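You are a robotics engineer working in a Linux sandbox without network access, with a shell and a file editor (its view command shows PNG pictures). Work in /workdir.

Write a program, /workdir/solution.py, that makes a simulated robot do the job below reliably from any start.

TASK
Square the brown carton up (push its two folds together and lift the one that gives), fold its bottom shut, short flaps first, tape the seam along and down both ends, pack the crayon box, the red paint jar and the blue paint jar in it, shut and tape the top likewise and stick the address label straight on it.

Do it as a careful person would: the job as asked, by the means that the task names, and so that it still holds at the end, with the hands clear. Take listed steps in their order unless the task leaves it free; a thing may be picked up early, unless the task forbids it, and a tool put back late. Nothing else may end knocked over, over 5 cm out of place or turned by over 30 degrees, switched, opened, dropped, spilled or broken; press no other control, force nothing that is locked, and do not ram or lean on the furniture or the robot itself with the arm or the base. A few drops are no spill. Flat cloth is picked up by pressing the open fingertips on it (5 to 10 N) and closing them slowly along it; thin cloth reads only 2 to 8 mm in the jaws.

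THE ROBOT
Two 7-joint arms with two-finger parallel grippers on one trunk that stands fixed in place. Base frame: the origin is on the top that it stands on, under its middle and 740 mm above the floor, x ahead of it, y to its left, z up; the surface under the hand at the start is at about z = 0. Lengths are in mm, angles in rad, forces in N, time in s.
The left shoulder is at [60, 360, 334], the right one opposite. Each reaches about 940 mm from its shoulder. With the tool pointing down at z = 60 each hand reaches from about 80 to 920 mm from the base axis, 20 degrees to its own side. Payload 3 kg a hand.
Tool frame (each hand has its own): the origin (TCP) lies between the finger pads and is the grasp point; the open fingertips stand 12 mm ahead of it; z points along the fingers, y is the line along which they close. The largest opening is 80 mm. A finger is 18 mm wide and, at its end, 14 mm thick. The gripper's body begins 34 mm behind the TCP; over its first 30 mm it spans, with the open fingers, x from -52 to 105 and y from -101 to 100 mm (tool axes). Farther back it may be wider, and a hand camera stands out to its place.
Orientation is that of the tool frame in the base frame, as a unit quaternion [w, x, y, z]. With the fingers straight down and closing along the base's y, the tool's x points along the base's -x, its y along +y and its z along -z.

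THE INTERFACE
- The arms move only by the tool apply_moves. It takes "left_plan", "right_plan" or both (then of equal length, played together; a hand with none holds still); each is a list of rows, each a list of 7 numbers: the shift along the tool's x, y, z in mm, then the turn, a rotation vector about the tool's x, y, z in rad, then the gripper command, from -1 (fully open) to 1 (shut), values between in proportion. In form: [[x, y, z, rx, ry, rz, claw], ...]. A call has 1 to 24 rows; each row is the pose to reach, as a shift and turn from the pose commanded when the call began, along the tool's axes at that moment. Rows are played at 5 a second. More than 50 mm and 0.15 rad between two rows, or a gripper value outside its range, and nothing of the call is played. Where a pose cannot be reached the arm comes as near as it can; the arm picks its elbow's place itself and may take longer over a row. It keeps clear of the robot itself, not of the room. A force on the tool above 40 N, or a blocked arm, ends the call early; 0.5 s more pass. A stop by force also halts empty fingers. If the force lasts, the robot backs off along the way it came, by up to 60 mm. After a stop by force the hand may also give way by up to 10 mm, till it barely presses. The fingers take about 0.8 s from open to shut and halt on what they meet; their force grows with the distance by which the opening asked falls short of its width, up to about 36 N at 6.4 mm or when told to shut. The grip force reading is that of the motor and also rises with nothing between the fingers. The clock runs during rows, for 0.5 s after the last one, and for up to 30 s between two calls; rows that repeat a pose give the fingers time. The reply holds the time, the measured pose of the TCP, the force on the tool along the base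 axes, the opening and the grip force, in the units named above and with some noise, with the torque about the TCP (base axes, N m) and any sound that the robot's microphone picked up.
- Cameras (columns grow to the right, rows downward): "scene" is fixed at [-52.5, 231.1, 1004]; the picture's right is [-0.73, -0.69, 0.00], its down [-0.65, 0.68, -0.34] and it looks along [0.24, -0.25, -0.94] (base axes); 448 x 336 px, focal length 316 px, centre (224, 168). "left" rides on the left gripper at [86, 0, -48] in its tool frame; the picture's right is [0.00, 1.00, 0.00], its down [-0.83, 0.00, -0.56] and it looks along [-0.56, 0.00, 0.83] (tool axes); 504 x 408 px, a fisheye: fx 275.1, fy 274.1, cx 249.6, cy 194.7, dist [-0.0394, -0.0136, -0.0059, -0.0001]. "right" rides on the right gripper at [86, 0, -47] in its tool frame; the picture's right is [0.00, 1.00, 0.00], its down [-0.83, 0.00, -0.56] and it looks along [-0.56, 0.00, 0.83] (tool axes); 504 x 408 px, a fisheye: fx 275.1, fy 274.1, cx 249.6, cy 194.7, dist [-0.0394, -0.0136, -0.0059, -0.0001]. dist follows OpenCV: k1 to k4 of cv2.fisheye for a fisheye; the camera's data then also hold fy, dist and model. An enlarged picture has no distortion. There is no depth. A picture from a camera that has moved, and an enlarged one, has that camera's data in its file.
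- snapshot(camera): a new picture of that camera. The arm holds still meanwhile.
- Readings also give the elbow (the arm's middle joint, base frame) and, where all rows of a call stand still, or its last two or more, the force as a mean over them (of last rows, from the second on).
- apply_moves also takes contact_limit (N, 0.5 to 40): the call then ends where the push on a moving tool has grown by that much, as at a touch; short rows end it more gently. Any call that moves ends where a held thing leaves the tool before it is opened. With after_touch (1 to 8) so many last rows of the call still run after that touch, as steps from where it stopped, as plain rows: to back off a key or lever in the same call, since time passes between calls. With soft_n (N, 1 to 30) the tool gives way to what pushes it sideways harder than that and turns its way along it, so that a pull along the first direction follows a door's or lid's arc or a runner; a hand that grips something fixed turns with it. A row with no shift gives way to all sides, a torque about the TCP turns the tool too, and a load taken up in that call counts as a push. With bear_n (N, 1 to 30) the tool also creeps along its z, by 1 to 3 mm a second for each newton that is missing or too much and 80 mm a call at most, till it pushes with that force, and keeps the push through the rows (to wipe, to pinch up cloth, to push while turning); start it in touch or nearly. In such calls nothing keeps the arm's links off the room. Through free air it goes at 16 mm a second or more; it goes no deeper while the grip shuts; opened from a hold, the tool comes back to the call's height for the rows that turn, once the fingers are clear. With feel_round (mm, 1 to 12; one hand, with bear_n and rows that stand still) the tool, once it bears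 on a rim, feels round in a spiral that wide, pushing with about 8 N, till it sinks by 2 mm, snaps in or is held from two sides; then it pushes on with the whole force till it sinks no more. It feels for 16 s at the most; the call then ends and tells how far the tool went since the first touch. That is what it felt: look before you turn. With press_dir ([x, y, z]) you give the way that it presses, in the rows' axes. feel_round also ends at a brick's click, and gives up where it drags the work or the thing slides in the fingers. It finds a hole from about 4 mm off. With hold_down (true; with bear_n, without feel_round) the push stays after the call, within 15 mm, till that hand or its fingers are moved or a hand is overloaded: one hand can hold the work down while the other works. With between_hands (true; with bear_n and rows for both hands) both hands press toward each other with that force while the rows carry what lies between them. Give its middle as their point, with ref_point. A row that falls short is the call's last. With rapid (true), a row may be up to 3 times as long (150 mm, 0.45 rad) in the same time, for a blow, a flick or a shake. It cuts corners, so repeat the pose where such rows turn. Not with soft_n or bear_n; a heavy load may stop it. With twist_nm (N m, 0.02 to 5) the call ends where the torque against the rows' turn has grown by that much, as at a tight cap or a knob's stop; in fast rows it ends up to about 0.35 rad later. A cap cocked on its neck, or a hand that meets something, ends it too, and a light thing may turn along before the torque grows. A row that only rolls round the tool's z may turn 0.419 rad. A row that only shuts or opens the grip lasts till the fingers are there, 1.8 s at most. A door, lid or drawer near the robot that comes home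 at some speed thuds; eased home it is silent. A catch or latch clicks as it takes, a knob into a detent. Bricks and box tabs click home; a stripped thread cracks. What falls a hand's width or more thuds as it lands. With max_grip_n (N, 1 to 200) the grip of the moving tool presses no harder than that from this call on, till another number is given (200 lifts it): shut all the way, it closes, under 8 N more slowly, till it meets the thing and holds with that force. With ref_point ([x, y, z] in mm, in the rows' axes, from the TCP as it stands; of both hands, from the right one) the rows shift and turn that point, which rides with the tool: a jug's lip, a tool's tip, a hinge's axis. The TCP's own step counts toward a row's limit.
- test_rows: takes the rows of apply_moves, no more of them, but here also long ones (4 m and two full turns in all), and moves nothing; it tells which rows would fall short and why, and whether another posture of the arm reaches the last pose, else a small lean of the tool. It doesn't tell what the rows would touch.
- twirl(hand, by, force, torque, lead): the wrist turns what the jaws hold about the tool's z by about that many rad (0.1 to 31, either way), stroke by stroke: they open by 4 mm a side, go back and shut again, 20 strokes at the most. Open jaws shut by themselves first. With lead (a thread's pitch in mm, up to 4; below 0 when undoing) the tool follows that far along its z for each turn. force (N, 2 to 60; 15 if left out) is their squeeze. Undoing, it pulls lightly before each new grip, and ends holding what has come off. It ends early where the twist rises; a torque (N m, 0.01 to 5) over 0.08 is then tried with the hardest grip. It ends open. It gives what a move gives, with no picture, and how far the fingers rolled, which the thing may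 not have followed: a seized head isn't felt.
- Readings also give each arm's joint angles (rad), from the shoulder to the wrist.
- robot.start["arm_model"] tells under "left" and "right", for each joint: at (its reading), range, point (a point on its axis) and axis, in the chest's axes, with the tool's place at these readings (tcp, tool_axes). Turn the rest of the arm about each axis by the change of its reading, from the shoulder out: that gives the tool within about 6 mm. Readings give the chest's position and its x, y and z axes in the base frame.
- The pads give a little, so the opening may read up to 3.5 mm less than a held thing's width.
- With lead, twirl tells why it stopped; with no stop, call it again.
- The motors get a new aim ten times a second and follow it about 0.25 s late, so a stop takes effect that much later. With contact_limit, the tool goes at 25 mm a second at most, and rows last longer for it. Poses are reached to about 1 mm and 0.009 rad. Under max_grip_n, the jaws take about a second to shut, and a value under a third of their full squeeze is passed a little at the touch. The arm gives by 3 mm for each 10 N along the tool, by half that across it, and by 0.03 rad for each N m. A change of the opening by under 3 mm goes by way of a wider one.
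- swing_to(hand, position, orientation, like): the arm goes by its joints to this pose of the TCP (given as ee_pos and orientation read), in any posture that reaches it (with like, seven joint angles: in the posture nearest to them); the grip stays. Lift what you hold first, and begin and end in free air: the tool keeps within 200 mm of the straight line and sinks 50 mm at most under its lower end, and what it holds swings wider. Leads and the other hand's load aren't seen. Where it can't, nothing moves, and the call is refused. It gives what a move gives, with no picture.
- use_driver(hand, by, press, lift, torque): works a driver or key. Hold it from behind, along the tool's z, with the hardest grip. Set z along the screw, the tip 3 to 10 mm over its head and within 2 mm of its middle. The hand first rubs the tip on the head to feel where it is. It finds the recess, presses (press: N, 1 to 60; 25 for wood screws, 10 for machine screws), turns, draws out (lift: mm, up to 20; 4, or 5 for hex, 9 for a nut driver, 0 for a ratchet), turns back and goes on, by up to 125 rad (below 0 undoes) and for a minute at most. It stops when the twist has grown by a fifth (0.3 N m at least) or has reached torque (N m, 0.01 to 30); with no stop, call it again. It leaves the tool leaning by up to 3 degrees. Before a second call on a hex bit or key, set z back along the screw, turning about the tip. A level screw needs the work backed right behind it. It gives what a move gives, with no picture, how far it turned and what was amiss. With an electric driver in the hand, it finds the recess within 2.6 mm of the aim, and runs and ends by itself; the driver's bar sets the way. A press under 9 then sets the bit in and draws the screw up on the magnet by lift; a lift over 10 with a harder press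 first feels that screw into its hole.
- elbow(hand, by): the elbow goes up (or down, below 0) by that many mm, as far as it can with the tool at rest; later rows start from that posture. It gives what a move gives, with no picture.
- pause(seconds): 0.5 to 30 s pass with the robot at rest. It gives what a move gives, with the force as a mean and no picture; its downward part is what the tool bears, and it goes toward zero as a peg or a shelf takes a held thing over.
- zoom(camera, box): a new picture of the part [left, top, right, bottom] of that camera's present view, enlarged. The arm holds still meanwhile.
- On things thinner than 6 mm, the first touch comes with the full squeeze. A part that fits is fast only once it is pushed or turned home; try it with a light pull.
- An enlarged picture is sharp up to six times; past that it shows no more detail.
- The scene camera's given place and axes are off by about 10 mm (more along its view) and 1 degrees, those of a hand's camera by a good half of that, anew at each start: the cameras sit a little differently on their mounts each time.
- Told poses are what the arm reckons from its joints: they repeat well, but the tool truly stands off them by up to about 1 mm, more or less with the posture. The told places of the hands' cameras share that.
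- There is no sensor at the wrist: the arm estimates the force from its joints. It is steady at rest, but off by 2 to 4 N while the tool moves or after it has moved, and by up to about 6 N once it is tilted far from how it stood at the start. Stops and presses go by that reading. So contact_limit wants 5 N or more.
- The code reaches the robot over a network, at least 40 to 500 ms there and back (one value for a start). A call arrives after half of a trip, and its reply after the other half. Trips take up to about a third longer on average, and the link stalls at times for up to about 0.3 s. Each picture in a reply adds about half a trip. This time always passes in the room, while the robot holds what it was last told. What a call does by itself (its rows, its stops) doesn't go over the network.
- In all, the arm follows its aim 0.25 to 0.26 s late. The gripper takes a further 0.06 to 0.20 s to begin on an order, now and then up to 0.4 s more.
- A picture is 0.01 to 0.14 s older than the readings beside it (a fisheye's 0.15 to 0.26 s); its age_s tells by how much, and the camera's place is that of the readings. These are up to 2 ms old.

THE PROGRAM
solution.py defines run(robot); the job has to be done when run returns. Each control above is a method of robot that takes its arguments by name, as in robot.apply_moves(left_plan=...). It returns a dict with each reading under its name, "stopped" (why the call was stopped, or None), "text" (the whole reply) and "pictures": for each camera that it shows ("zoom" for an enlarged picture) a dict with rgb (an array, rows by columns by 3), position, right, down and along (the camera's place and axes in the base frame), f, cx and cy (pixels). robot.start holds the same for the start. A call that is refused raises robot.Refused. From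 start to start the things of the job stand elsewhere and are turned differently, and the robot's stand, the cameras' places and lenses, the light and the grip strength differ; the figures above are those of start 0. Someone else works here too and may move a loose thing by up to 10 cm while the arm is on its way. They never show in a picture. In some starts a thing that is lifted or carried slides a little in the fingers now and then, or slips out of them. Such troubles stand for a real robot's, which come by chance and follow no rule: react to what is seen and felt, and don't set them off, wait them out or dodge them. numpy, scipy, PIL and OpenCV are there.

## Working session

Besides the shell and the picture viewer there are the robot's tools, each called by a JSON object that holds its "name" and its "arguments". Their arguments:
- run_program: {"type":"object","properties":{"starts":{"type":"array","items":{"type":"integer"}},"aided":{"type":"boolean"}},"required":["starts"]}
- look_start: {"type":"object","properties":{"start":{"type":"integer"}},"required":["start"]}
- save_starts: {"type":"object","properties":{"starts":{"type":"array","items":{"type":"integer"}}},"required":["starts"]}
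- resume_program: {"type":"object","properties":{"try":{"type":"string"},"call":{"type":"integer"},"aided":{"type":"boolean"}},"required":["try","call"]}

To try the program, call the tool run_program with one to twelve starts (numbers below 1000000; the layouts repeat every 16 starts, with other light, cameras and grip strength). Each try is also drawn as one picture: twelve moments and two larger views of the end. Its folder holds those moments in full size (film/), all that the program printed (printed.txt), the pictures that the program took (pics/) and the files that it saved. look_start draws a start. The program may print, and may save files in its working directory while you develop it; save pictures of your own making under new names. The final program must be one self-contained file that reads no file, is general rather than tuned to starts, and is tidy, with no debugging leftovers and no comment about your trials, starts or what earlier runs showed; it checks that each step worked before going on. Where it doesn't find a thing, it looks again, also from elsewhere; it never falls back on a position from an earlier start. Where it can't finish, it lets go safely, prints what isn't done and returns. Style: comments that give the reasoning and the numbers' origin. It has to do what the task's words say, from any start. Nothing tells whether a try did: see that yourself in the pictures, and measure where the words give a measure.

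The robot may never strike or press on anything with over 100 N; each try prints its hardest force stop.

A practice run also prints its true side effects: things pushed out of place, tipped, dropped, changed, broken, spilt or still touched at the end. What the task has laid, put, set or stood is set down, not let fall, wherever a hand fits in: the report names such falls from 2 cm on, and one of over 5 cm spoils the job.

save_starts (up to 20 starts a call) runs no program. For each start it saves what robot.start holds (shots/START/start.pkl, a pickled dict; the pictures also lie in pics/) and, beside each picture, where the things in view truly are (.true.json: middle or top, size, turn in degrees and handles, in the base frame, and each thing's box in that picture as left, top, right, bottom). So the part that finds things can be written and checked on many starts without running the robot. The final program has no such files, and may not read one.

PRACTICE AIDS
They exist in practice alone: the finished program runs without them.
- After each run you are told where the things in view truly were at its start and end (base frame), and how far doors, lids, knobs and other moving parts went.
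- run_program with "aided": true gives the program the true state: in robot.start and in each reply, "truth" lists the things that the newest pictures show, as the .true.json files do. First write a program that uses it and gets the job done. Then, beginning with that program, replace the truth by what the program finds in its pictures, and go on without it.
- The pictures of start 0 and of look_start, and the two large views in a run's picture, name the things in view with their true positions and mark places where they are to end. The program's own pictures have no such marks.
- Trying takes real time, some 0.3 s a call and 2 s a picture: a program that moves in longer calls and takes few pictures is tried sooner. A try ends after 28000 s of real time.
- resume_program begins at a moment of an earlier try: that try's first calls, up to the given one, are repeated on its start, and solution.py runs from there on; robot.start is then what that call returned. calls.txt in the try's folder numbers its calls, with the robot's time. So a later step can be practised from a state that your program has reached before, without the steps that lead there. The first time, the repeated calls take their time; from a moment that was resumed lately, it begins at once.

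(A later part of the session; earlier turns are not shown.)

{"name": "run_program", "arguments": {"starts": [210,211,212,213,214,215,216,217,218,219]}}

```text
start 210: the program ran to its end; ended at 1174 s after 526 calls; force stops 0; side effects: none; picture: runs/080_start210/film.png
truly, at the start (base frame, mm): brown carton middle [163.0, -136.0, 2.0], turned -106.0 degrees; crayon box middle [245.0, 188.0, 17.0], turned -111.0 degrees; brown carton inside top [123.0, -125.0, 74.0], turned -106.0 degrees; paint jar middle [343.0, 194.0, 26.0], turned -114.0 degrees; paint jar middle [306.0, 112.0, 26.0], turned -114.0 degrees; address label middle [6.0, 157.0, 75.0], turned -106.0 degrees; carton leaflet middle [516.0, -170.0, 133.0], turned -86.0 degrees; brown carton left top flap middle [248.0, -129.0, 8.0], turned to 0.0 degrees (shut 90.0, open 0.0); brown carton front top flap middle [244.0, -159.0, 2.0], turned to 0.0 degrees (shut 90.0, open 0.0); goods board middle [283.0, 171.0, 3.0], turned -114.0 degrees; purple painting shirt middle [370.0, 541.0, 6.0], its own corners (two of the hem, then the upper outer ends) [[203.0, 310.0, 8.0], [536.0, 310.0, 3.0], [621.0, 655.0, 3.0], [118.0, 655.0, 8.0]], the middle of its top edge [370.0, 744.0, 6.0], 100% lying open; brown carton left wall middle [171.0, -107.0, 8.0], turned to 2.0 degrees (shut 90.0, open 0.0); orange painting shirt middle [330.0, 541.0, 2.0], its own corners (two of the hem, then the upper outer ends) [[163.0, 310.0, 2.0], [497.0, 310.0, 2.0], [582.0, 656.0, 2.0], [77.0, 656.0, 3.0]], the middle of its top edge [330.0, 744.0, 2.0], 100% lying open; brown carton back top flap middle [206.0, -294.0, 11.0], turned to 0.0 degrees (shut 90.0, open 0.0)
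truly, at the end (base frame, mm): brown carton middle [372.0, -119.0, 50.0], turned -80.0 degrees; brown carton inside top [301.0, -131.0, 8.0], turned -80.0 degrees; address label middle [264.0, -133.0, 100.0], turned -171.0 degrees; purple painting shirt middle [370.0, 541.0, 6.0], its own corners (two of the hem, then the upper outer ends) [[203.0, 310.0, 8.0], [536.0, 310.0, 3.0], [621.0, 655.0, 3.0], [118.0, 655.0, 8.0]], the middle of its top edge [370.0, 744.0, 6.0], 100% lying open; orange painting shirt middle [330.0, 541.0, 2.0], its own corners (two of the hem, then the upper outer ends) [[163.0, 310.0, 2.0], [497.0, 310.0, 2.0], [582.0, 656.0, 2.0], [77.0, 656.0, 3.0]], the middle of its top edge [330.0, 744.0, 2.0], 100% lying open; brown carton right top flap middle [312.0, -196.0, 92.0], turned to 94.2 degrees (shut 90.0, open 0.0); red tape gun middle [167.0, -538.0, 29.0], turned 11.0 degrees; brown carton right wall middle [318.0, -231.0, 50.0], turned to 90.2 degrees (shut 90.0, open 0.0)
truly, parts that move: brown carton left top flap turns from 90 (shut) to 0 (open) degrees: 0 at the start, -147.1 to 156 on the way, 94.7 at the end; brown carton front top flap turns from 90 (shut) to 0 (open) degrees: 0 at the start, -101.4 to 90.7 on the way, 90.6 at the end; brown carton left wall turns from 90 (shut) to 0 (open) degrees: 2 at the start, 2 to 135 on the way, 90.2 at the end; brown carton back top flap turns from 90 (shut) to 0 (open) degrees: 0 at the start, -100.4 to 90.7 on the way, 90.4 at the end; brown carton back wall turns from 90 (shut) to 0 (open) degrees: 178 at the start, 45 to 178 on the way, 89.8 at the end; brown carton back bottom flap turns from 90 (shut) to 0 (open) degrees: 0 at the start, 0 to 90.3 on the way, 89.9 at the end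; brown carton left bottom flap turns from 90 (shut) to 0 (open) degrees: 0 at the start, 0 to 148.9 on the way, 89.7 at the end; brown carton front bottom flap turns from 90 (shut) to 0 (open) degrees: 0 at the start, 0 to 90.3 on the way, 90 at the end
The carton is packed, taped and labelled.

start 211: the program ran to its end; ended at 1113 s after 524 calls; force stops 0; side effects: none; picture: runs/080_start211/film.png
truly, at the start (base frame, mm): crayon box middle [386.0, 235.0, 17.0], turned 171.0 degrees; brown carton inside top [111.0, -147.0, 74.0], turned -61.0 degrees; paint jar middle [412.0, 141.0, 26.0], turned 168.0 degrees; paint jar middle [324.0, 160.0, 26.0], turned 168.0 degrees; address label middle [8.0, 129.0, 75.0], turned -68.0 degrees; carton leaflet middle [497.0, -146.0, 133.0], turned -82.0 degrees; goods board middle [377.0, 194.0, 3.0], turned 168.0 degrees; brown carton right top flap middle [300.0, -238.0, 4.0], turned to -0.0 degrees (shut 90.0, open 0.0); brown carton back top flap middle [289.0, -209.0, 11.0], turned to 0.0 degrees (shut 90.0, open 0.0)
truly, at the end (base frame, mm): brown carton middle [350.0, -118.0, 50.0], turned -80.0 degrees; brown carton inside top [280.0, -131.0, 8.0], turned -80.0 degrees; address label middle [243.0, -134.0, 100.0], turned -170.0 degrees; purple painting shirt middle [370.0, 541.0, 6.0], its own corners (two of the hem, then the upper outer ends) [[203.0, 310.0, 8.0], [536.0, 310.0, 3.0], [622.0, 655.0, 3.0], [118.0, 655.0, 8.0]], the middle of its top edge [370.0, 744.0, 6.0], 100% lying open; orange painting shirt middle [330.0, 541.0, 2.0], its own corners (two of the hem, then the upper outer ends) [[163.0, 310.0, 2.0], [497.0, 310.0, 2.0], [582.0, 656.0, 2.0],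 [78.0, 656.0, 3.0]], the middle of its top edge [330.0, 744.0, 2.0], 100% lying open; brown carton right top flap middle [292.0, -196.0, 92.0], turned to 94.1 degrees (shut 90.0, open 0.0); brown carton right wall middle [298.0, -231.0, 50.0], turned to 90.5 degrees (shut 90.0, open 0.0); red tape gun middle [138.0, -551.0, 29.0], turned 16.0 degrees
truly, parts that move: brown carton right top flap turns from 90 (shut) to 0 (open) degrees: -0 at the start, -144.5 to 155 on the way, 94.1 at the end; brown carton back top flap turns from 90 (shut) to 0 (open) degrees: 0 at the start, -101.9 to 90.6 on the way, 90.4 at the end; brown carton back wall turns from 90 (shut) to 0 (open) degrees: 178 at the start, 45 to 178 on the way, 89.5 at the end; brown carton front top flap turns from 90 (shut) to 0 (open) degrees: 0 at the start, -100 to 90.6 on the way, 90.5 at the end; brown carton left top flap turns from 90 (shut) to 0 (open) degrees: 0 at the start, -147.4 to 156.3 on the way, 94.7 at the end; brown carton back bottom flap turns from 90 (shut) to 0 (open) degrees: 0 at the start, 0 to 90.4 on the way, 89.9 at the end; brown carton left wall turns from 90 (shut) to 0 (open) degrees: 2 at the start, 2 to 135 on the way, 90.5 at the end; brown carton front bottom flap turns from 90 (shut) to 0 (open) degrees: 0 at the start, 0 to 90.3 on the way, 90 at the end
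The carton is packed, taped and labelled.

start 212: the program ran to its end; ended at 701 s after 326 calls; force stops 0; side effects: none; picture: runs/080_start212/film.png
truly, at the start (base frame, mm): crayon box middle [325.0, 256.0, 17.0], turned 179.0 degrees; brown carton inside top [68.0, -165.0, 74.0], turned -90.0 degrees; paint jar middle [364.0, 166.0, 26.0], turned 176.0 degrees; paint jar middle [274.0, 172.0, 26.0], turned 176.0 degrees; address label middle [22.0, 165.0, 75.0], turned -90.0 degrees; carton leaflet middle [510.0, -165.0, 133.0], turned -90.0 degrees; goods board middle [322.0, 214.0, 3.0], turned 176.0 degrees; purple painting shirt middle [370.0, 541.0, 6.0], its own corners (two of the hem, then the upper outer ends) [[203.0, 310.0, 8.0], [536.0, 310.0, 3.0], [622.0, 655.0, 3.0], [118.0, 655.0, 8.0]], the middle of its top edge [370.0, 744.0, 6.0], 100% lying open; orange painting shirt middle [330.0, 541.0, 2.0], its own corners (two of the hem, then the upper outer ends) [[163.0, 310.0, 2.0], [497.0, 310.0, 2.0], [582.0, 656.0, 2.0], [78.0, 656.0, 3.0]], the middle of its top edge [330.0, 744.0, 2.0], 100% lying open
truly, at the end (base frame, mm): brown carton middle [511.0, -204.0, 50.0], turned -71.0 degrees; crayon box middle [290.0, 256.0, 17.0], turned 179.0 degrees; brown carton inside top [443.0, -227.0, 8.0], turned -71.0 degrees; paint jar middle [364.0, 166.0, 26.0], turned 176.0 degrees; paint jar middle [274.0, 172.0, 26.0], turned 176.0 degrees; address label middle [22.0, 165.0, 75.0], turned -90.0 degrees; brown carton right top flap middle [487.0, -356.0, 103.0], turned to -75.9 degrees (shut 90.0, open 0.0); brown carton back top flap middle [348.0, -259.0, 121.0], turned to -51.0 degrees (shut 90.0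, open 0.0); brown carton right wall middle [475.0, -324.0, 50.0], turned to 90.2 degrees (shut 90.0, open 0.0); red tape gun middle [252.0, -551.0, 29.0], turned 10.0 degrees; purple painting shirt middle [370.0, 541.0, 6.0], its own corners (two of the hem, then the upper outer ends) [[203.0, 310.0, 8.0], [536.0, 310.0, 3.0], [622.0, 655.0, 3.0], [118.0, 655.0, 8.0]], the middle of its top edge [370.0, 744.0, 6.0], 100% lying open; orange painting shirt middle [330.0, 541.0, 2.0], its own corners (two of the hem, then the upper outer ends) [[163.0, 310.0, 2.0], [497.0, 310.0, 2.0], [582.0, 656.0, 2.0], [78.0, 656.0, 3.0]], the middle of its top edge [330.0, 744.0, 2.0], 100% lying open; brown carton back wall middle [375.0, -250.0, 50.0], turned to 89.8 degrees (shut 90.0, open 0.0); brown carton front top flap middle [537.0, -195.0, 121.0], turned to -51.0 degrees (shut 90.0, open 0.0); brown carton right bottom flap middle [464.0, -290.0, 6.0], turned to 89.9 degrees (shut 90.0, open 0.0)
truly, parts that move: brown carton back top flap turns from 90 (shut) to 0 (open) degrees: 0 at the start, -100.3 to 2 on the way, -51 at the end; brown carton left top flap turns from 90 (shut) to 0 (open) degrees: 0 at the start, -146.6 to 0.5 on the way, -76.8 at the end; brown carton back wall turns from 90 (shut) to 0 (open) degrees: 178 at the start, 45 to 178 on the way, 89.8 at the end; brown carton left wall turns from 90 (shut) to 0 (open) degrees: 2 at the start, 2 to 135 on the way, 90.2 at the end; brown carton back bottom flap turns from 90 (shut) to 0 (open) degrees: 0 at the start, 0 to 90.4 on the way, 90 at the end; brown carton front bottom flap turns from 90 (shut) to 0 (open) degrees: 0 at the start, 0 to 90.3 on the way, 90.2 at the end; brown carton left bottom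 flap turns from 90 (shut) to 0 (open) degrees: 0 at the start, 0 to 150.3 on the way, 89.9 at the end; brown carton front top flap turns from 90 (shut) to 0 (open) degrees: 0 at the start, -100.1 to 0.9 on the way, -51 at the end
Trying again, as the crayon box slipped out of the fingers.
Trying again, as a move was stopped (the arm fell short).
Trying again, as a move was stopped (the arm fell short).
Trying again, as a move was stopped (the arm fell short).
Trying again, as a move was stopped (the arm fell short).
Trying again, as a move was stopped (the arm fell short).
Trying again, as a move was stopped (the arm fell short).
Trying again, as a move was stopped (the arm fell short).
Trying again, as a move was stopped (the arm fell short).
Could not pack the crayon box: a move was stopped (the arm fell short).
Not done: pack the crayon box; pack the red paint jar; pack the blue paint jar; fold the top shut; bring the carton to the taping place; tape the top; put the tape gun back; lay the label on; press the label on; take the carton off the leaflet's place; put the leaflet back.

start 213: the program ran to its end; ended at 1106 s after 540 calls; force stops 0; side effects: none; picture: runs/080_start213/film.png
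truly, at the start (base frame, mm): crayon box middle [235.0, 63.0, 17.0], turned -37.0 degrees; brown carton inside top [68.0, -165.0, 74.0], turned -90.0 degrees; paint jar middle [325.0, 100.0, 26.0], turned -40.0 degrees; address label middle [22.0, 165.0, 75.0], turned -90.0 degrees; carton leaflet middle [510.0, -165.0, 133.0], turned -90.0 degrees; brown carton back top flap middle [194.0, -305.0, 11.0], turned to 0.0 degrees (shut 90.0, open 0.0); brown carton front top flap middle [194.0, -165.0, 2.0], turned to 0.0 degrees (shut 90.0, open 0.0); brown carton left top flap middle [190.0, -135.0, 8.0], turned to 0.0 degrees (shut 90.0, open 0.0)
truly, at the end (base frame, mm): brown carton middle [372.0, -148.0, 50.0], turned -79.0 degrees; brown carton inside top [301.0, -161.0, 8.0], turned -79.0 degrees; address label middle [265.0, -161.0, 100.0], turned -169.0 degrees; purple painting shirt middle [370.0, 541.0, 6.0], its own corners (two of the hem, then the upper outer ends) [[203.0, 310.0, 8.0], [536.0, 310.0, 3.0], [621.0, 655.0, 3.0], [118.0, 655.0, 8.0]], the middle of its top edge [370.0, 744.0, 6.0], 100% lying open; orange painting shirt middle [330.0, 541.0, 2.0], its own corners (two of the hem, then the upper outer ends) [[163.0, 310.0, 2.0], [497.0, 310.0, 2.0], [582.0, 656.0, 2.0], [77.0, 656.0, 3.0]], the middle of its top edge [330.0, 744.0, 2.0], 100% lying open; brown carton right top flap middle [314.0, -225.0, 92.0], turned to 94.2 degrees (shut 90.0, open 0.0); brown carton right wall middle [320.0, -260.0, 50.0], turned to 91.0 degrees (shut 90.0, open 0.0); red tape gun middle [175.0, -535.0, 29.0], turned 10.0 degrees; brown carton front top flap middle [337.0, -155.0, 98.0], turned to 90.5 degrees (shut 90.0, open 0.0)
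truly, parts that move: brown carton back top flap turns from 90 (shut) to 0 (open) degrees: 0 at the start, -100.3 to 90.6 on the way, 90.4 at the end; brown carton front top flap turns from 90 (shut) to 0 (open) degrees: 0 at the start, -99.1 to 90.6 on the way, 90.5 at the end; brown carton left top flap turns from 90 (shut) to 0 (open) degrees: 0 at the start, -147.3 to 157.5 on the way, 95.5 at the end; brown carton back wall turns from 90 (shut) to 0 (open) degrees: 178 at the start, 45 to 178 on the way, 89 at the end; brown carton left wall turns from 90 (shut) to 0 (open) degrees: 2 at the start, 2 to 135 on the way, 91 at the end; brown carton back bottom flap turns from 90 (shut) to 0 (open) degrees: 0 at the start, 0 to 90.4 on the way, 89.9 at the end; brown carton front bottom flap turns from 90 (shut) to 0 (open) degrees: 0 at the start, 0 to 90.3 on the way, 89.9 at the end; brown carton left bottom flap turns from 90 (shut) to 0 (open) degrees: 0 at the start, 0 to 151.9 on the way, 89.7 at the end
The carton is packed, taped and labelled.

start 214: the program ran to its end; ended at 1062 s after 521 calls; force stops 0; side effects: none; picture: runs/080_start214/film.png
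truly, at the start (base frame, mm): crayon box middle [321.0, 199.0, 17.0], turned 103.0 degrees; brown carton inside top [68.0, -165.0, 74.0], turned -90.0 degrees; paint jar middle [243.0, 140.0, 26.0], turned 100.0 degrees; paint jar middle [228.0, 229.0, 26.0], turned 100.0 degrees; address label middle [22.0, 165.0, 75.0], turned -90.0 degrees; carton leaflet middle [510.0, -165.0, 133.0], turned -90.0 degrees; purple painting shirt middle [370.0, 541.0, 6.0], its own corners (two of the hem, then the upper outer ends) [[203.0, 310.0, 8.0], [536.0, 310.0, 3.0], [621.0, 655.0, 3.0], [118.0, 655.0, 8.0]], the middle of its top edge [370.0, 744.0, 6.0], 100% lying open; goods board middle [280.0, 192.0, 3.0], turned 100.0 degrees; orange painting shirt middle [330.0, 541.0, 2.0], its own corners (two of the hem, then the upper outer ends) [[163.0, 310.0, 2.0], [497.0, 310.0, 2.0], [582.0, 656.0, 2.0], [77.0, 656.0, 3.0]], the middle of its top edge [330.0, 744.0, 2.0], 100% lying open
truly, at the end (base frame, mm): brown carton middle [370.0, -118.0, 50.0], turned -80.0 degrees; brown carton inside top [299.0, -131.0, 8.0], turned -80.0 degrees; address label middle [263.0, -134.0, 100.0], turned -169.0 degrees; purple painting shirt middle [370.0, 541.0, 6.0], its own corners (two of the hem, then the upper outer ends) [[203.0, 310.0, 8.0], [536.0, 310.0, 3.0], [621.0, 655.0, 3.0], [118.0, 655.0, 8.0]], the middle of its top edge [370.0, 744.0, 6.0], 100% lying open; orange painting shirt middle [330.0, 541.0, 2.0], its own corners (two of the hem, then the upper outer ends) [[163.0, 310.0, 2.0], [497.0, 310.0, 2.0], [582.0, 656.0, 2.0], [77.0, 656.0, 3.0]], the middle of its top edge [330.0, 744.0, 2.0], 100% lying open; red tape gun middle [175.0, -533.0, 29.0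], turned 10.0 degrees; brown carton right top flap middle [311.0, -196.0, 92.0], turned to 94.1 degrees (shut 90.0, open 0.0); brown carton right wall middle [317.0, -231.0, 50.0], turned to 90.0 degrees (shut 90.0, open 0.0)
truly, parts that move: brown carton back top flap turns from 90 (shut) to 0 (open) degrees: 0 at the start, -100.8 to 90.7 on the way, 90.5 at the end; brown carton front top flap turns from 90 (shut) to 0 (open) degrees: 0 at the start, -100.6 to 90.7 on the way, 90.6 at the end; brown carton left top flap turns from 90 (shut) to 0 (open) degrees: 0 at the start, -146.1 to 153.9 on the way, 93.8 at the end; brown carton back wall turns from 90 (shut) to 0 (open) degrees: 178 at the start, 45 to 178 on the way, 90 at the end; brown carton left wall turns from 90 (shut) to 0 (open) degrees: 2 at the start, 2 to 135 on the way, 90 at the end; brown carton back bottom flap turns from 90 (shut) to 0 (open) degrees: 0 at the start, 0 to 90.4 on the way, 89.9 at the end; brown carton front bottom flap turns from 90 (shut) to 0 (open) degrees: 0 at the start, 0 to 90.4 on the way, 90 at the end; brown carton left bottom flap turns from 90 (shut) to 0 (open) degrees: 0 at the start, 0 to 149 on the way, 89.7 at the end
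The carton is packed, taped and labelled.

start 215: the program ran to its end; ended at 1163 s after 540 calls; force stops 0; side effects: none; picture: runs/080_start215/film.png
truly, at the start (base frame, mm): crayon box middle [348.0, 145.0, 17.0], turned 21.0 degrees; brown carton inside top [81.0, -87.0, 74.0], turned -88.0 degrees; paint jar middle [278.0, 213.0, 26.0], turned 18.0 degrees; paint jar middle [364.0, 241.0, 26.0], turned 18.0 degrees; address label middle [27.0, 177.0, 75.0], turned -113.0 degrees; carton leaflet middle [492.0, -173.0, 133.0], turned -92.0 degrees; purple painting shirt middle [370.0, 541.0, 6.0], its own corners (two of the hem, then the upper outer ends) [[203.0, 310.0, 8.0], [536.0, 310.0, 3.0], [622.0, 655.0, 3.0], [118.0, 655.0, 8.0]], the middle of its top edge [370.0, 744.0, 6.0], 100% lying open; orange painting shirt middle [330.0, 541.0, 2.0], its own corners (two of the hem, then the upper outer ends) [[163.0, 310.0, 2.0], [497.0, 310.0, 2.0], [582.0, 656.0, 2.0], [78.0, 656.0, 3.0]], the middle of its top edge [330.0, 744.0, 2.0], 100% lying open; goods board middle [335.0, 184.0, 3.0], turned 18.0 degrees; brown carton left top flap middle [202.0, -52.0, 8.0], turned to 0.0 degrees (shut 90.0, open 0.0)
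truly, at the end (base frame, mm): brown carton middle [351.0, -117.0, 50.0], turned -80.0 degrees; brown carton inside top [281.0, -130.0, 8.0], turned -80.0 degrees; address label middle [242.0, -131.0, 100.0], turned -170.0 degrees; purple painting shirt middle [370.0, 541.0, 6.0], its own corners (two of the hem, then the upper outer ends) [[203.0, 310.0, 8.0], [536.0, 310.0, 3.0], [622.0, 655.0, 3.0], [118.0, 655.0, 8.0]], the middle of its top edge [370.0, 744.0, 6.0], 100% lying open; orange painting shirt middle [330.0, 541.0, 2.0], its own corners (two of the hem, then the upper outer ends) [[163.0, 310.0, 2.0], [497.0, 310.0, 2.0], [582.0, 656.0, 2.0], [78.0, 656.0, 3.0]], the middle of its top edge [330.0, 744.0, 2.0], 100% lying open; brown carton right top flap middle [293.0, -195.0, 92.0], turned to 93.9 degrees (shut 90.0, open 0.0); red tape gun middle [153.0, -544.0, 29.0], turned 20.0 degrees; brown carton right wall middle [299.0, -230.0, 50.0], turned to 90.2 degrees (shut 90.0, open 0.0); carton leaflet middle [488.0, -176.0, 133.0], turned -92.0 degrees
truly, parts that move: brown carton left top flap turns from 90 (shut) to 0 (open) degrees: 0 at the start, -147.5 to 156.5 on the way, 94.9 at the end; brown carton back top flap turns from 90 (shut) to 0 (open) degrees: 0 at the start, -100.9 to 90.7 on the way, 90.4 at the end; brown carton right top flap turns from 90 (shut) to 0 (open) degrees: -0 at the start, -145.6 to 153.7 on the way, 93.9 at the end; brown carton front top flap turns from 90 (shut) to 0 (open) degrees: 0 at the start, -98.5 to 90.7 on the way, 90.6 at the end; brown carton back wall turns from 90 (shut) to 0 (open) degrees: 178 at the start, 45 to 178 on the way, 89.8 at the end; brown carton back bottom flap turns from 90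 (shut) to 0 (open) degrees: 0 at the start, 0 to 90.4 on the way, 89.9 at the end; brown carton left wall turns from 90 (shut) to 0 (open) degrees: 2 at the start, 2 to 135 on the way, 90.2 at the end; brown carton front bottom flap turns from 90 (shut) to 0 (open) degrees: 0 at the start, 0 to 90.3 on the way, 90 at the end
The carton is packed, taped and labelled.

start 216: the program ran to its end; ended at 1165 s after 527 calls; force stops 0; side effects: none; picture: runs/080_start216/film.png
truly, at the start (base frame, mm): crayon box middle [263.0, 108.0, 17.0], turned 88.0 degrees; brown carton inside top [68.0, -165.0, 74.0], turned -90.0 degrees; paint jar middle [173.0, 70.0, 26.0], turned 85.0 degrees; paint jar middle [180.0, 160.0, 26.0], turned 85.0 degrees; address label middle [22.0, 165.0, 75.0], turned -90.0 degrees; carton leaflet middle [510.0, -165.0, 133.0], turned -90.0 degrees; brown carton back top flap middle [194.0, -305.0, 11.0], turned to 0.0 degrees (shut 90.0, open 0.0); brown carton front top flap middle [194.0, -165.0, 2.0], turned to 0.0 degrees (shut 90.0, open 0.0); brown carton left top flap middle [190.0, -135.0, 8.0], turned to 0.0 degrees (shut 90.0, open 0.0); red tape gun middle [170.0, -515.0, 29.0], turned 10.0 degrees
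truly, at the end (base frame, mm): brown carton middle [371.0, -118.0, 50.0], turned -79.0 degrees; brown carton inside top [301.0, -131.0, 8.0], turned -79.0 degrees; address label middle [262.0, -135.0, 100.0], turned -170.0 degrees; purple painting shirt middle [370.0, 541.0, 6.0], its own corners (two of the hem, then the upper outer ends) [[203.0, 310.0, 8.0], [536.0, 310.0, 3.0], [621.0, 655.0, 3.0], [118.0, 655.0, 8.0]], the middle of its top edge [370.0, 744.0, 6.0], 100% lying open; orange painting shirt middle [330.0, 541.0, 2.0], its own corners (two of the hem, then the upper outer ends) [[163.0, 310.0, 2.0], [497.0, 310.0, 2.0], [582.0, 656.0, 2.0], [77.0, 656.0, 3.0]], the middle of its top edge [330.0, 744.0, 2.0], 100% lying open; red tape gun middle [173.0, -539.0, 29.0], turned 9.0 degrees; brown carton right top flap middle [313.0, -195.0, 92.0], turned to 93.7 degrees (shut 90.0, open 0.0); brown carton right wall middle [319.0, -230.0, 50.0], turned to 90.8 degrees (shut 90.0, open 0.0)
truly, parts that move: brown carton back top flap turns from 90 (shut) to 0 (open) degrees: 0 at the start, -100.9 to 90.6 on the way, 90.3 at the end; brown carton front top flap turns from 90 (shut) to 0 (open) degrees: 0 at the start, -99.4 to 90.6 on the way, 90.5 at the end; brown carton left top flap turns from 90 (shut) to 0 (open) degrees: 0 at the start, -147.6 to 156.2 on the way, 94.7 at the end; brown carton back wall turns from 90 (shut) to 0 (open) degrees: 178 at the start, 45 to 178 on the way, 89.2 at the end; brown carton left wall turns from 90 (shut) to 0 (open) degrees: 2 at the start, 2 to 135 on the way, 90.8 at the end; brown carton back bottom flap turns from 90 (shut) to 0 (open) degrees: 0 at the start, 0 to 90.4 on the way, 89.9 at the end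; brown carton left bottom flap turns from 90 (shut) to 0 (open) degrees: 0 at the start, 0 to 150.7 on the way, 89.7 at the end; brown carton front bottom flap turns from 90 (shut) to 0 (open) degrees: 0 at the start, 0 to 90.4 on the way, 89.9 at the end
The carton is packed, taped and labelled.

start 217: the program ran to its end; ended at 1067 s after 512 calls; force stops 0; side effects: none; picture: runs/080_start217/film.png
truly, at the start (base frame, mm): crayon box middle [299.0, 187.0, 17.0], turned 170.0 degrees; brown carton inside top [31.0, -180.0, 74.0], turned -87.0 degrees; paint jar middle [324.0, 92.0, 26.0], turned 167.0 degrees; paint jar middle [236.0, 112.0, 26.0], turned 167.0 degrees; address label middle [22.0, 148.0, 75.0], turned -81.0 degrees; carton leaflet middle [512.0, -188.0, 133.0], turned -96.0 degrees; goods board middle [290.0, 146.0, 3.0], turned 167.0 degrees; brown carton back top flap middle [163.0, -315.0, 11.0], turned to 0.0 degrees (shut 90.0, open 0.0)
truly, at the end (base frame, mm): brown carton middle [381.0, -154.0, 119.0], turned -74.0 degrees; crayon box middle [299.0, 187.0, 17.0], turned 170.0 degrees; brown carton inside top [450.0, -135.0, 161.0], turned -74.0 degrees; paint jar middle [324.0, 92.0, 26.0], turned 167.0 degrees; paint jar middle [236.0, 112.0, 26.0], turned 167.0 degrees; address label middle [22.0, 148.0, 75.0], turned -81.0 degrees; brown carton right bottom flap middle [469.0, -200.0, 165.0], turned to 88.0 degrees (shut 90.0, open 0.0); red tape gun middle [409.0, -442.0, 29.0], turned -30.0 degrees; brown carton right wall middle [478.0, -234.0, 119.0], turned to 88.6 degrees (shut 90.0, open 0.0); brown carton front bottom flap middle [408.0, -146.0, 189.0], turned to 53.2 degrees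 (shut 90.0, open 0.0); purple painting shirt middle [370.0, 541.0, 6.0], its own corners (two of the hem, then the upper outer ends) [[203.0, 310.0, 8.0], [536.0, 310.0, 3.0], [622.0, 655.0, 3.0], [118.0, 655.0, 8.0]], the middle of its top edge [370.0, 744.0, 6.0], 100% lying open; orange painting shirt middle [330.0, 541.0, 2.0], its own corners (two of the hem, then the upper outer ends) [[163.0, 310.0, 2.0], [497.0, 310.0, 2.0], [582.0, 656.0, 2.0], [78.0, 656.0, 3.0]], the middle of its top edge [330.0, 744.0, 2.0], 100% lying open; brown carton back bottom flap middle [492.0, -126.0, 189.0], turned to 53.2 degrees (shut 90.0, open 0.0); brown carton right top flap middle [477.0, -234.0, 39.0], turned to 0.0 degrees (shut 90.0, open 0.0)
truly, parts that move: brown carton back top flap turns from 90 (shut) to 0 (open) degrees: 0 at the start, 0 to 1.6 on the way, 1.2 at the end; brown carton front top flap turns from 90 (shut) to 0 (open) degrees: 0 at the start, 0 to 1.6 on the way, 1.3 at the end; brown carton left top flap turns from 90 (shut) to 0 (open) degrees: 0 at the start, 0 to 0.4 on the way, 0.3 at the end; brown carton back wall turns from 90 (shut) to 0 (open) degrees: 178 at the start, 45 to 178 on the way, 91.4 at the end; brown carton left wall turns from 90 (shut) to 0 (open) degrees: 2 at the start, 2 to 135 on the way, 88.6 at the end; brown carton back bottom flap turns from 90 (shut) to 0 (open) degrees: 0 at the start, 0 to 90.3 on the way, 53.2 at the end; brown carton right top flap turns from 90 (shut) to 0 (open) degrees: -0 at the start, -0 to -0 on the way, 0 at the end; brown carton left bottom flap turns from 90 (shut) to 0 (open) degrees: 0 at the start, 0 to 150.6 on the way, 87.9 at the end
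Trying again, as the tape gun slid in the fingers.
Trying again, as the tape gun slid in the fingers.
Trying again, as the tape gun slid in the fingers.
Trying again, as the tape gun slid in the fingers.
Trying again, as the tape gun slid in the fingers.
Trying again, as the tape gun slid in the fingers.
Trying again, as the tape gun slid in the fingers.
Trying again, as the tape gun slid in the fingers.
Trying again, as the tape gun slid in the fingers.
Could not tape the bottom: the tape gun slid in the fingers.
Not done: tape the bottom; turn the carton over; spread the top flaps; pack the crayon box; pack the red paint jar; pack the blue paint jar; fold the top shut; bring the carton to the taping place; tape the top; put the tape gun back; lay the label on; press the label on; take the carton off the leaflet's place; put the leaflet back.

start 218: the program ran to its end; ended at 1058 s after 521 calls; force stops 0; side effects: none; picture: runs/080_start218/film.png
truly, at the start (base frame, mm): crayon box middle [214.0, 38.0, 17.0], turned -86.0 degrees; brown carton inside top [50.0, -184.0, 74.0], turned -86.0 degrees; paint jar middle [300.0, 84.0, 26.0], turned -89.0 degrees; paint jar middle [301.0, -6.0, 26.0], turned -89.0 degrees; address label middle [7.0, 149.0, 75.0], turned -105.0 degrees; carton leaflet middle [514.0, -176.0, 133.0], turned -97.0 degrees; red tape gun middle [172.0, -545.0, 29.0], turned 16.0 degrees; brown carton right top flap middle [182.0, -346.0, 4.0], turned to -0.0 degrees (shut 90.0, open 0.0); brown carton back top flap middle [184.0, -316.0, 11.0], turned to 0.0 degrees (shut 90.0, open 0.0); goods board middle [256.0, 38.0, 3.0], turned -89.0 degrees
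truly, at the end (base frame, mm): brown carton middle [372.0, -178.0, 50.0], turned -80.0 degrees; brown carton inside top [302.0, -190.0, 8.0], turned -80.0 degrees; address label middle [265.0, -191.0, 100.0], turned -170.0 degrees; brown carton right top flap middle [314.0, -255.0, 91.0], turned to 95.0 degrees (shut 90.0, open 0.0); purple painting shirt middle [370.0, 541.0, 6.0], its own corners (two of the hem, then the upper outer ends) [[203.0, 310.0, 8.0], [536.0, 310.0, 3.0], [621.0, 655.0, 3.0], [118.0, 655.0, 8.0]], the middle of its top edge [370.0, 744.0, 6.0], 100% lying open; brown carton right wall middle [320.0, -290.0, 50.0], turned to 90.2 degrees (shut 90.0, open 0.0); orange painting shirt middle [330.0, 541.0, 2.0], its own corners (two of the hem, then the upper outer ends) [[163.0, 310.0, 2.0], [497.0, 310.0, 2.0], [582.0, 656.0, 2.0], [77.0, 656.0, 3.0]], the middle of its top edge [330.0, 744.0, 2.0], 100% lying open; red tape gun middle [173.0, -544.0, 29.0], turned 15.0 degrees; brown carton front top flap middle [337.0, -184.0, 98.0], turned to 90.7 degrees (shut 90.0, open 0.0); brown carton back top flap middle [266.0, -196.0, 98.0], turned to 90.5 degrees (shut 90.0, open 0.0)
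truly, parts that move: brown carton right top flap turns from 90 (shut) to 0 (open) degrees: -0 at the start, -145.7 to 155 on the way, 95 at the end; brown carton back top flap turns from 90 (shut) to 0 (open) degrees: 0 at the start, -103.5 to 90.7 on the way, 90.5 at the end; brown carton front top flap turns from 90 (shut) to 0 (open) degrees: 0 at the start, -101 to 90.8 on the way, 90.7 at the end; brown carton left top flap turns from 90 (shut) to 0 (open) degrees: 0 at the start, -147.6 to 157 on the way, 95.3 at the end; brown carton back wall turns from 90 (shut) to 0 (open) degrees: 178 at the start, 45 to 178 on the way, 89.8 at the end; brown carton left wall turns from 90 (shut) to 0 (open) degrees: 2 at the start, 2 to 135 on the way, 90.2 at the end; brown carton back bottom flap turns from 90 (shut) to 0 (open) degrees: 0 at the start, 0 to 90.4 on the way, 89.9 at the end; brown carton left bottom flap turns from 90 (shut) to 0 (open) degrees: 0 at the start, 0 to 149.9 on the way, 89.7 at the end
The carton is packed, taped and labelled.

start 219: the program ran to its end; ended at 1127 s after 526 calls; force stops 0; side effects: none; picture: runs/080_start219/film.png
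truly, at the start (base frame, mm): crayon box middle [376.0, 143.0, 17.0], turned 12.0 degrees; brown carton inside top [119.0, -104.0, 74.0], turned -89.0 degrees; paint jar middle [318.0, 222.0, 26.0], turned 9.0 degrees; paint jar middle [407.0, 235.0, 26.0], turned 9.0 degrees; address label middle [-2.0, 175.0, 75.0], turned -91.0 degrees; carton leaflet middle [506.0, -164.0, 133.0], turned -82.0 degrees; purple painting shirt middle [370.0, 541.0, 6.0], its own corners (two of the hem, then the upper outer ends) [[203.0, 310.0, 8.0], [536.0, 310.0, 3.0], [622.0, 655.0, 3.0], [118.0, 655.0, 8.0]], the middle of its top edge [370.0, 744.0, 6.0], 100% lying open; orange painting shirt middle [330.0, 541.0, 2.0], its own corners (two of the hem, then the upper outer ends) [[163.0, 310.0, 2.0], [497.0, 310.0, 2.0], [582.0, 656.0, 2.0], [78.0, 656.0, 3.0]], the middle of its top edge [330.0, 744.0, 2.0], 100% lying open; goods board middle [369.0, 184.0, 3.0], turned 9.0 degrees; brown carton front top flap middle [245.0, -102.0, 2.0], turned to 0.0 degrees (shut 90.0, open 0.0); brown carton left top flap middle [241.0, -72.0, 8.0], turned to 0.0 degrees (shut 90.0, open 0.0); brown carton back top flap middle [247.0, -242.0, 11.0], turned to 0.0 degrees (shut 90.0, open 0.0)
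truly, at the end (base frame, mm): brown carton middle [359.0, -117.0, 50.0], turned -80.0 degrees; brown carton inside top [289.0, -130.0, 8.0], turned -80.0 degrees; address label middle [251.0, -132.0, 100.0], turned -169.0 degrees; purple painting shirt middle [370.0, 541.0, 6.0], its own corners (two of the hem, then the upper outer ends) [[203.0, 310.0, 8.0], [536.0, 310.0, 3.0], [622.0, 655.0, 3.0], [118.0, 655.0, 8.0]], the middle of its top edge [370.0, 744.0, 6.0], 100% lying open; orange painting shirt middle [330.0, 541.0, 2.0], its own corners (two of the hem, then the upper outer ends) [[163.0, 310.0, 2.0], [497.0, 310.0, 2.0], [582.0, 656.0, 2.0], [78.0, 656.0, 3.0]], the middle of its top edge [330.0, 744.0, 2.0], 100% lying open; red tape gun middle [168.0, -554.0, 29.0], turned -2.0 degrees; brown carton right top flap middle [300.0, -196.0, 92.0], turned to 94.0 degrees (shut 90.0, open 0.0); brown carton right wall middle [306.0, -231.0, 50.0], turned to 89.4 degrees (shut 90.0, open 0.0)
truly, parts that move: brown carton front top flap turns from 90 (shut) to 0 (open) degrees: 0 at the start, -101.2 to 90.7 on the way, 90.6 at the end; brown carton left top flap turns from 90 (shut) to 0 (open) degrees: 0 at the start, -146.9 to 157.9 on the way, 95.8 at the end; brown carton back top flap turns from 90 (shut) to 0 (open) degrees: 0 at the start, -100.6 to 90.6 on the way, 90.4 at the end; brown carton back wall turns from 90 (shut) to 0 (open) degrees: 178 at the start, 45 to 178 on the way, 90.6 at the end; brown carton back bottom flap turns from 90 (shut) to 0 (open) degrees: 0 at the start, 0 to 90.4 on the way, 89.9 at the end; brown carton left wall turns from 90 (shut) to 0 (open) degrees: 2 at the start, 2 to 135 on the way, 89.4 at the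 end; brown carton front bottom flap turns from 90 (shut) to 0 (open) degrees: 0 at the start, 0 to 90.4 on the way, 89.9 at the end; brown carton right top flap turns from 90 (shut) to 0 (open) degrees: -0 at the start, -144.1 to 154.9 on the way, 94 at the end
The carton is packed, taped and labelled.
```

```bash
cd /workdir; cat lg.py; python3 lg.py 080_start212 2 | grep -n "FAILED" | head -3; python3 lg.py 080_start212 2 | awk '/FAILED/{c++} c>=1 && c<=2' | cut -c1-230 | head -40
```

```text
import sys,re,glob
# lg.py RUNPREFIX [level]: compact log; level 0 = only oddities
lv=int(sys.argv[2]) if len(sys.argv)>2 else 0
lo,hi=(int(sys.argv[3]),int(sys.argv[4])) if len(sys.argv)>4 else (0,9999)
for d in sorted(glob.glob(f'runs/{sys.argv[1]}' + ('' if 'start' in sys.argv[1] else '*'))):
    print('==',d); prev=None; step=''; n=0
    for l in open(d+'/log.txt').read().splitlines():
        if l.startswith('  ') and lv<2: continue
        m=re.match(r'\s*#(\d+) (.*)',l)
        if m: n=int(m[1])
        if not lo<=n<=hi or 'head pan' in l or 'hardest press' in l or 'TEXT taken' in l: continue
        b=m[2] if m else l
        if b.startswith('STEP'):
            step=b.split()[1]
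            if not lv: continue
        if not lv:
            if b.startswith('spot'):
                sup=float(re.search(r'sup (\S+)',b)[1]); e=re.search(r'ERR \[(\S+) (\S+)\] (\S+)',b); mv=float(re.search(r'moved (\S+)',b)[1])
                if sup>0.68 and (mv<12 or step in '0 1 18'.split()) and (not e or abs(float(e[1]))+abs(float(e[2]))<4.5 and (abs(float(e[3]))<2.5 or 'jar' in b)): continue
            elif re.match(r'calibrated|take|table|edges|span|squeeze|holding|press|rolled|held|tape (left|right|-?1)|hub 0.[789]|lie|walls|overfold|sound .True True True|TEXT heard: (rip|snap)|STATE|fold.*None|item at',b) and not 'thud' in b: continue
            elif b.startswith('rows') and b.endswith('touch') : continue
            elif b.startswith('swing') and b.endswith('None') and float(b.split()[-2])<0.35: continue
            elif b.startswith('place') and b.endswith(' 6'): continue
            elif b.startswith('choices') and re.search(r'\((\d+) ',b): continue
        b=re.sub(r' (\w+ [BT]=-?0\b|\w+ wall=(89|90|91))','',b); b=b.replace(' tilt 0','').replace('stopped in ','')
        if b!=prev: print(f'{n} s{step}',b[:230 if 'CRASH' not in b else 600])
        prev=b
419:272 s8 FAILED the crayon box slipped out of the fingers pack > move > move_both > follow > check_hold
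442:285 s8 FAILED a move was stopped (the arm fell short) pack > move > move_both
450:289 s8 FAILED a move was stopped (the arm fell short) pack > move > move_both
272 s8 FAILED the crayon box slipped out of the fingers pack > move > move_both > follow > check_hold
273 s8 rows left t 605.5 [307.8 221.5 213.4] err [0.00 0.80 -0.30] 0.00 F [-1.00 -0.40 -1.50] w 80.0 q [0.40 -0.43 0.01 2.80 0.20 1.12 0.30] None
273 s8 choices left 241 (27 joint@(0, 3)/1)
274 s8 swing left [322.0 269.0 264.5] q [0.24 -0.56 -0.06 2.76 0.21 1.29 0.02] off 0.01 None
276 s8 choices left 367 (59 joint@(0, 3)/1)
277 s8 swing left [310.3 141.6 255.1] q [0.74 -0.17 0.11 2.45 -0.20 1.47 0.23] off 0.04 None
279 s8 spot crayon box 240 sup 0.71 [290.2 256.6] 89.9 moved 55.2
279 s8 spot crayon box 240 sup 0.15 [242.9 238.1] -1.76 moved 80.6
279 s8 spot crayon box 240 sup 0.41 [271.5 253.2] -3.52 moved 64.7
279 s8 spot crayon box 240 sup 0.44 [288.1 257.9] -91.6 moved 57.7
279 s8 spot crayon box 240 sup 0.18 [292.0 225.2] 88.5 moved 30.0
279 s8 spot crayon box 240 sup 0.25 [267.8 257.4] -97.8 moved 69.6
279 s8 spot crayon box 240 sup 0.01 [193.7 349.8] 179.2 moved 189.3
279 s8 spot crayon box 240 sup 0.17 [219.7 383.4] 178.9 moved 191.4
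279 s8 spot crayon box 240 sup 0.07 [290.9 242.6] 173.3 moved 43.1
280 s8 rows left t 636.2 [310.4 141.9 255.1] err [0.13 -0.16 -0.27] 0.00 F [-0.20 -1.20 -3.30] w 72.0 q [0.74 -0.17 0.10 2.45 -0.20 1.47 0.23] None
280 s8 choices left 63 (5 blue paint jar@(3, 36)/32)
281 s8 swing left [256.5 22.9 167.2] q [1.16 -0.03 -0.33 2.59 0.72 0.96 0.64] off 0.16 None
282 s8 swing left [331.5 77.7 104.3] q [1.92 0.12 -1.08 2.73 1.62 0.46 1.05] off 0.01 None
283 s8 swing left [315.5 256.6 114.2] q [2.49 0.26 -1.66 2.87 2.52 -0.04 1.48] off 0.02 None
284 s8 spot crayon box 16 sup 0.97 [289.2 254.6] 89.3 moved 2.24
285 s8 TEXT left hand out of reach, approached as far as the arm can: row 3 (row 3: the arm would meet the robot's body; short by 10.0 mm and 0.0 rad)
285 s8 rows left t 644.6 [314.4 253.9 94.8] err [-0.11 -0.35 70.3] 0.01 F [0.30 0.10 0.80] w 72.0 q [2.24 0.33 -1.39 2.86 2.55 0.04 1.50] None
285 s8 FAILED a move was stopped (the arm fell short) pack > move > move_both
286 s8 TEXT left hand out of reach, approached as far as the arm can: row 4 (row 4: joint 1, 5 at its end (1 is at the shoulder); short by 9.0 mm and 0.0 rad)
286 s8 rows left t 646.2 [314.9 253.9 142.6] err [0.50 0.00 -52.2] 0.01 F [0.80 0.00 -0.80] w 72.0 q [2.88 0.23 -2.17 2.81 2.80 -0.18 1.04] None
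286 s8 choices left 61 (5 blue paint jar@(3, 36)/31)
287 s8 swing left [314.3 254.3 114.7] q [2.51 0.26 -1.67 2.88 2.50 -0.04 1.50] off 0.01 None
288 s8 spot crayon box 16 sup 0.97 [289.4 254.8] 89.3 moved 0.35
289 s8 TEXT left hand out of reach, approached as far as the arm can: row 3 (row 3: the arm would meet the robot's body; short by 9.0 mm and 0.0 rad)
289 s8 rows left t 649.9 [314.6 254.2 94.1] err [-0.16 -0.30 69.6] 0.00 F [-0.80 -1.80 -1.80] w 72.0 q [2.25 0.34 -1.38 2.87 2.54 0.05 1.51] None
```

```bash
cd /workdir && python3 lg.py 080_start217 1 | awk '/tape the bottom/{f=1} f' | cut -c1-200 | head -60
```

```text
119 s5 STEP 5 tape the bottom clock 310.2 cpu 62
127 s5 spot tape gun 16 sup 0.81 [175.9 -527.0] 15.7 moved 0.56
130 s5 take tape gun 22.0
131 s5 hub 0.96 [-2.00 -3.75 2.25]
133 s5 route tape gun 4 stray 89 len 637 rad 5.24 y -587 -437 x 561 z 368 cpu 66
142 s5 spot carton 16 sup 0.79 [457.2 -145.8] 104.2 moved 0.71
144 s5 holding [0.50 -0.70 9.20]
146 s5 hub 0.96 [-2.00 1.75 0.25]
147 s5 FAILED the tape gun slid in the fingers tape > lay_tape > check_grip
151 s5 hub 0.96 [-1.75 1.25 0.25]
151 s5 route tape gun 4 stray 87 len 572 rad 4.83 y -625 -483 x 573 z 422 cpu 69
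163 s5 spot tape gun 16 sup 0.85 [250.9 -550.9] 9.27 moved 1.28
166 s5 spot tape gun 16 sup 0.92 [251.5 -551.2] 10.00 moved 0.69
169 s5 take tape gun 22.0
170 s5 hub 0.96 [0.00 -4.25 3.50]
172 s5 route tape gun 5 stray 89 len 483 rad 4.87 y -628 -447 x 531 z 304 cpu 72
182 s5 swing left [444.5 -92.0 316.8] q [0.60 0.05 0.25 2.12 0.16 0.75 -0.58] off 0.18 None
183 s5 spot carton 16 sup 0.86 [456.2 -143.8] 104.7 moved 2.24
185 s5 holding [0.00 0.20 10.1]
187 s5 hub 0.96 [-1.25 1.75 0.75]
188 s5 FAILED the tape gun slid in the fingers tape > lay_tape > check_grip
192 s5 hub 0.96 [-1.25 2.25 1.50]
192 s5 route tape gun 5 stray 88 len 526 rad 4.75 y -650 -482 x 556 z 374 cpu 75
204 s5 spot tape gun 16 sup 0.86 [250.4 -549.7] 6.69 moved 0.48
207 s5 spot tape gun 16 sup 0.91 [251.9 -551.3] 9.79 moved 2.14
210 s5 take tape gun 22.0
211 s5 hub 0.96 [-0.25 -3.00 3.75]
213 s5 route tape gun 4 stray 88 len 490 rad 4.81 y -630 -446 x 533 z 323 cpu 78
223 s5 swing left [443.2 -90.6 316.7] q [0.63 0.04 0.22 2.13 0.16 0.74 -0.57] off 0.21 None
224 s5 spot carton 16 sup 0.83 [456.2 -143.8] 104.9 moved 0.00
226 s5 holding [1.10 -0.80 7.20]
228 s5 hub 0.96 [-1.00 1.75 0.75]
229 s5 FAILED the tape gun slid in the fingers tape > lay_tape > check_grip
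233 s5 hub 0.96 [-1.00 1.50 1.00]
233 s5 route tape gun 5 stray 88 len 463 rad 4.94 y -607 -465 x 544 z 315 cpu 82
237 s5 swing right [519.0 -554.0 244.5] q [1.49 0.32 -1.89 2.76 -0.28 -0.21 0.91] off 0.22 None
245 s5 spot tape gun 16 sup 0.89 [252.5 -551.6] 9.82 moved 2.95
248 s5 spot tape gun 16 sup 0.90 [252.5 -552.1] 10.4 moved 0.46
251 s5 take tape gun 22.0
252 s5 hub 0.96 [-2.75 -3.75 2.75]
254 s5 route tape gun 5 stray 88 len 531 rad 4.79 y -653 -446 x 547 z 343 cpu 85
264 s5 swing left [442.6 -90.4 316.5] q [0.61 0.04 0.23 2.13 0.16 0.74 -0.57] off 0.24 None
265 s5 spot carton 16 sup 0.81 [455.5 -142.3] 104.9 moved 1.68
267 s5 holding [-0.40 2.20 10.3]
269 s5 hub 0.96 [-2.50 2.00 0.50]
270 s5 FAILED the tape gun slid in the fingers tape > lay_tape > check_grip
274 s5 hub 0.96 [-2.25 1.75 0.75]
274 s5 route tape gun 4 stray 87 len 496 rad 4.72 y -656 -481 x 551 z 359 cpu 88
284 s5 spot tape gun 16 sup 0.86 [249.5 -552.8] 10.00 moved 2.80
287 s5 spot tape gun 16 sup 0.91 [250.3 -551.8] 10.4 moved 1.24
290 s5 take tape gun 22.0
291 s5 hub 0.96 [-1.25 -3.50 3.25]
293 s5 route tape gun 4 stray 80 len 606 rad 4.85 y -654 -430 x 580 z 361 cpu 90
302 s5 swing left [442.1 -88.2 317.0] q [0.56 0.03 0.28 2.14 0.16 0.74 -0.57] off 0.19 None
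303 s5 spot carton 16 sup 0.81 [454.7 -142.8] 105.2 moved 0.90
305 s5 holding [1.10 0.50 9.40]
307 s5 hub 0.96 [-2.00 1.75 0.75]
308 s5 FAILED the tape gun slid in the fingers tape > lay_tape > check_grip
312 s5 hub 0.96 [-1.50 1.75 1.00]
312 s5 route tape gun 4 stray 84 len 557 rad 4.82 y -644 -482 x 566 z 388 cpu 94
```

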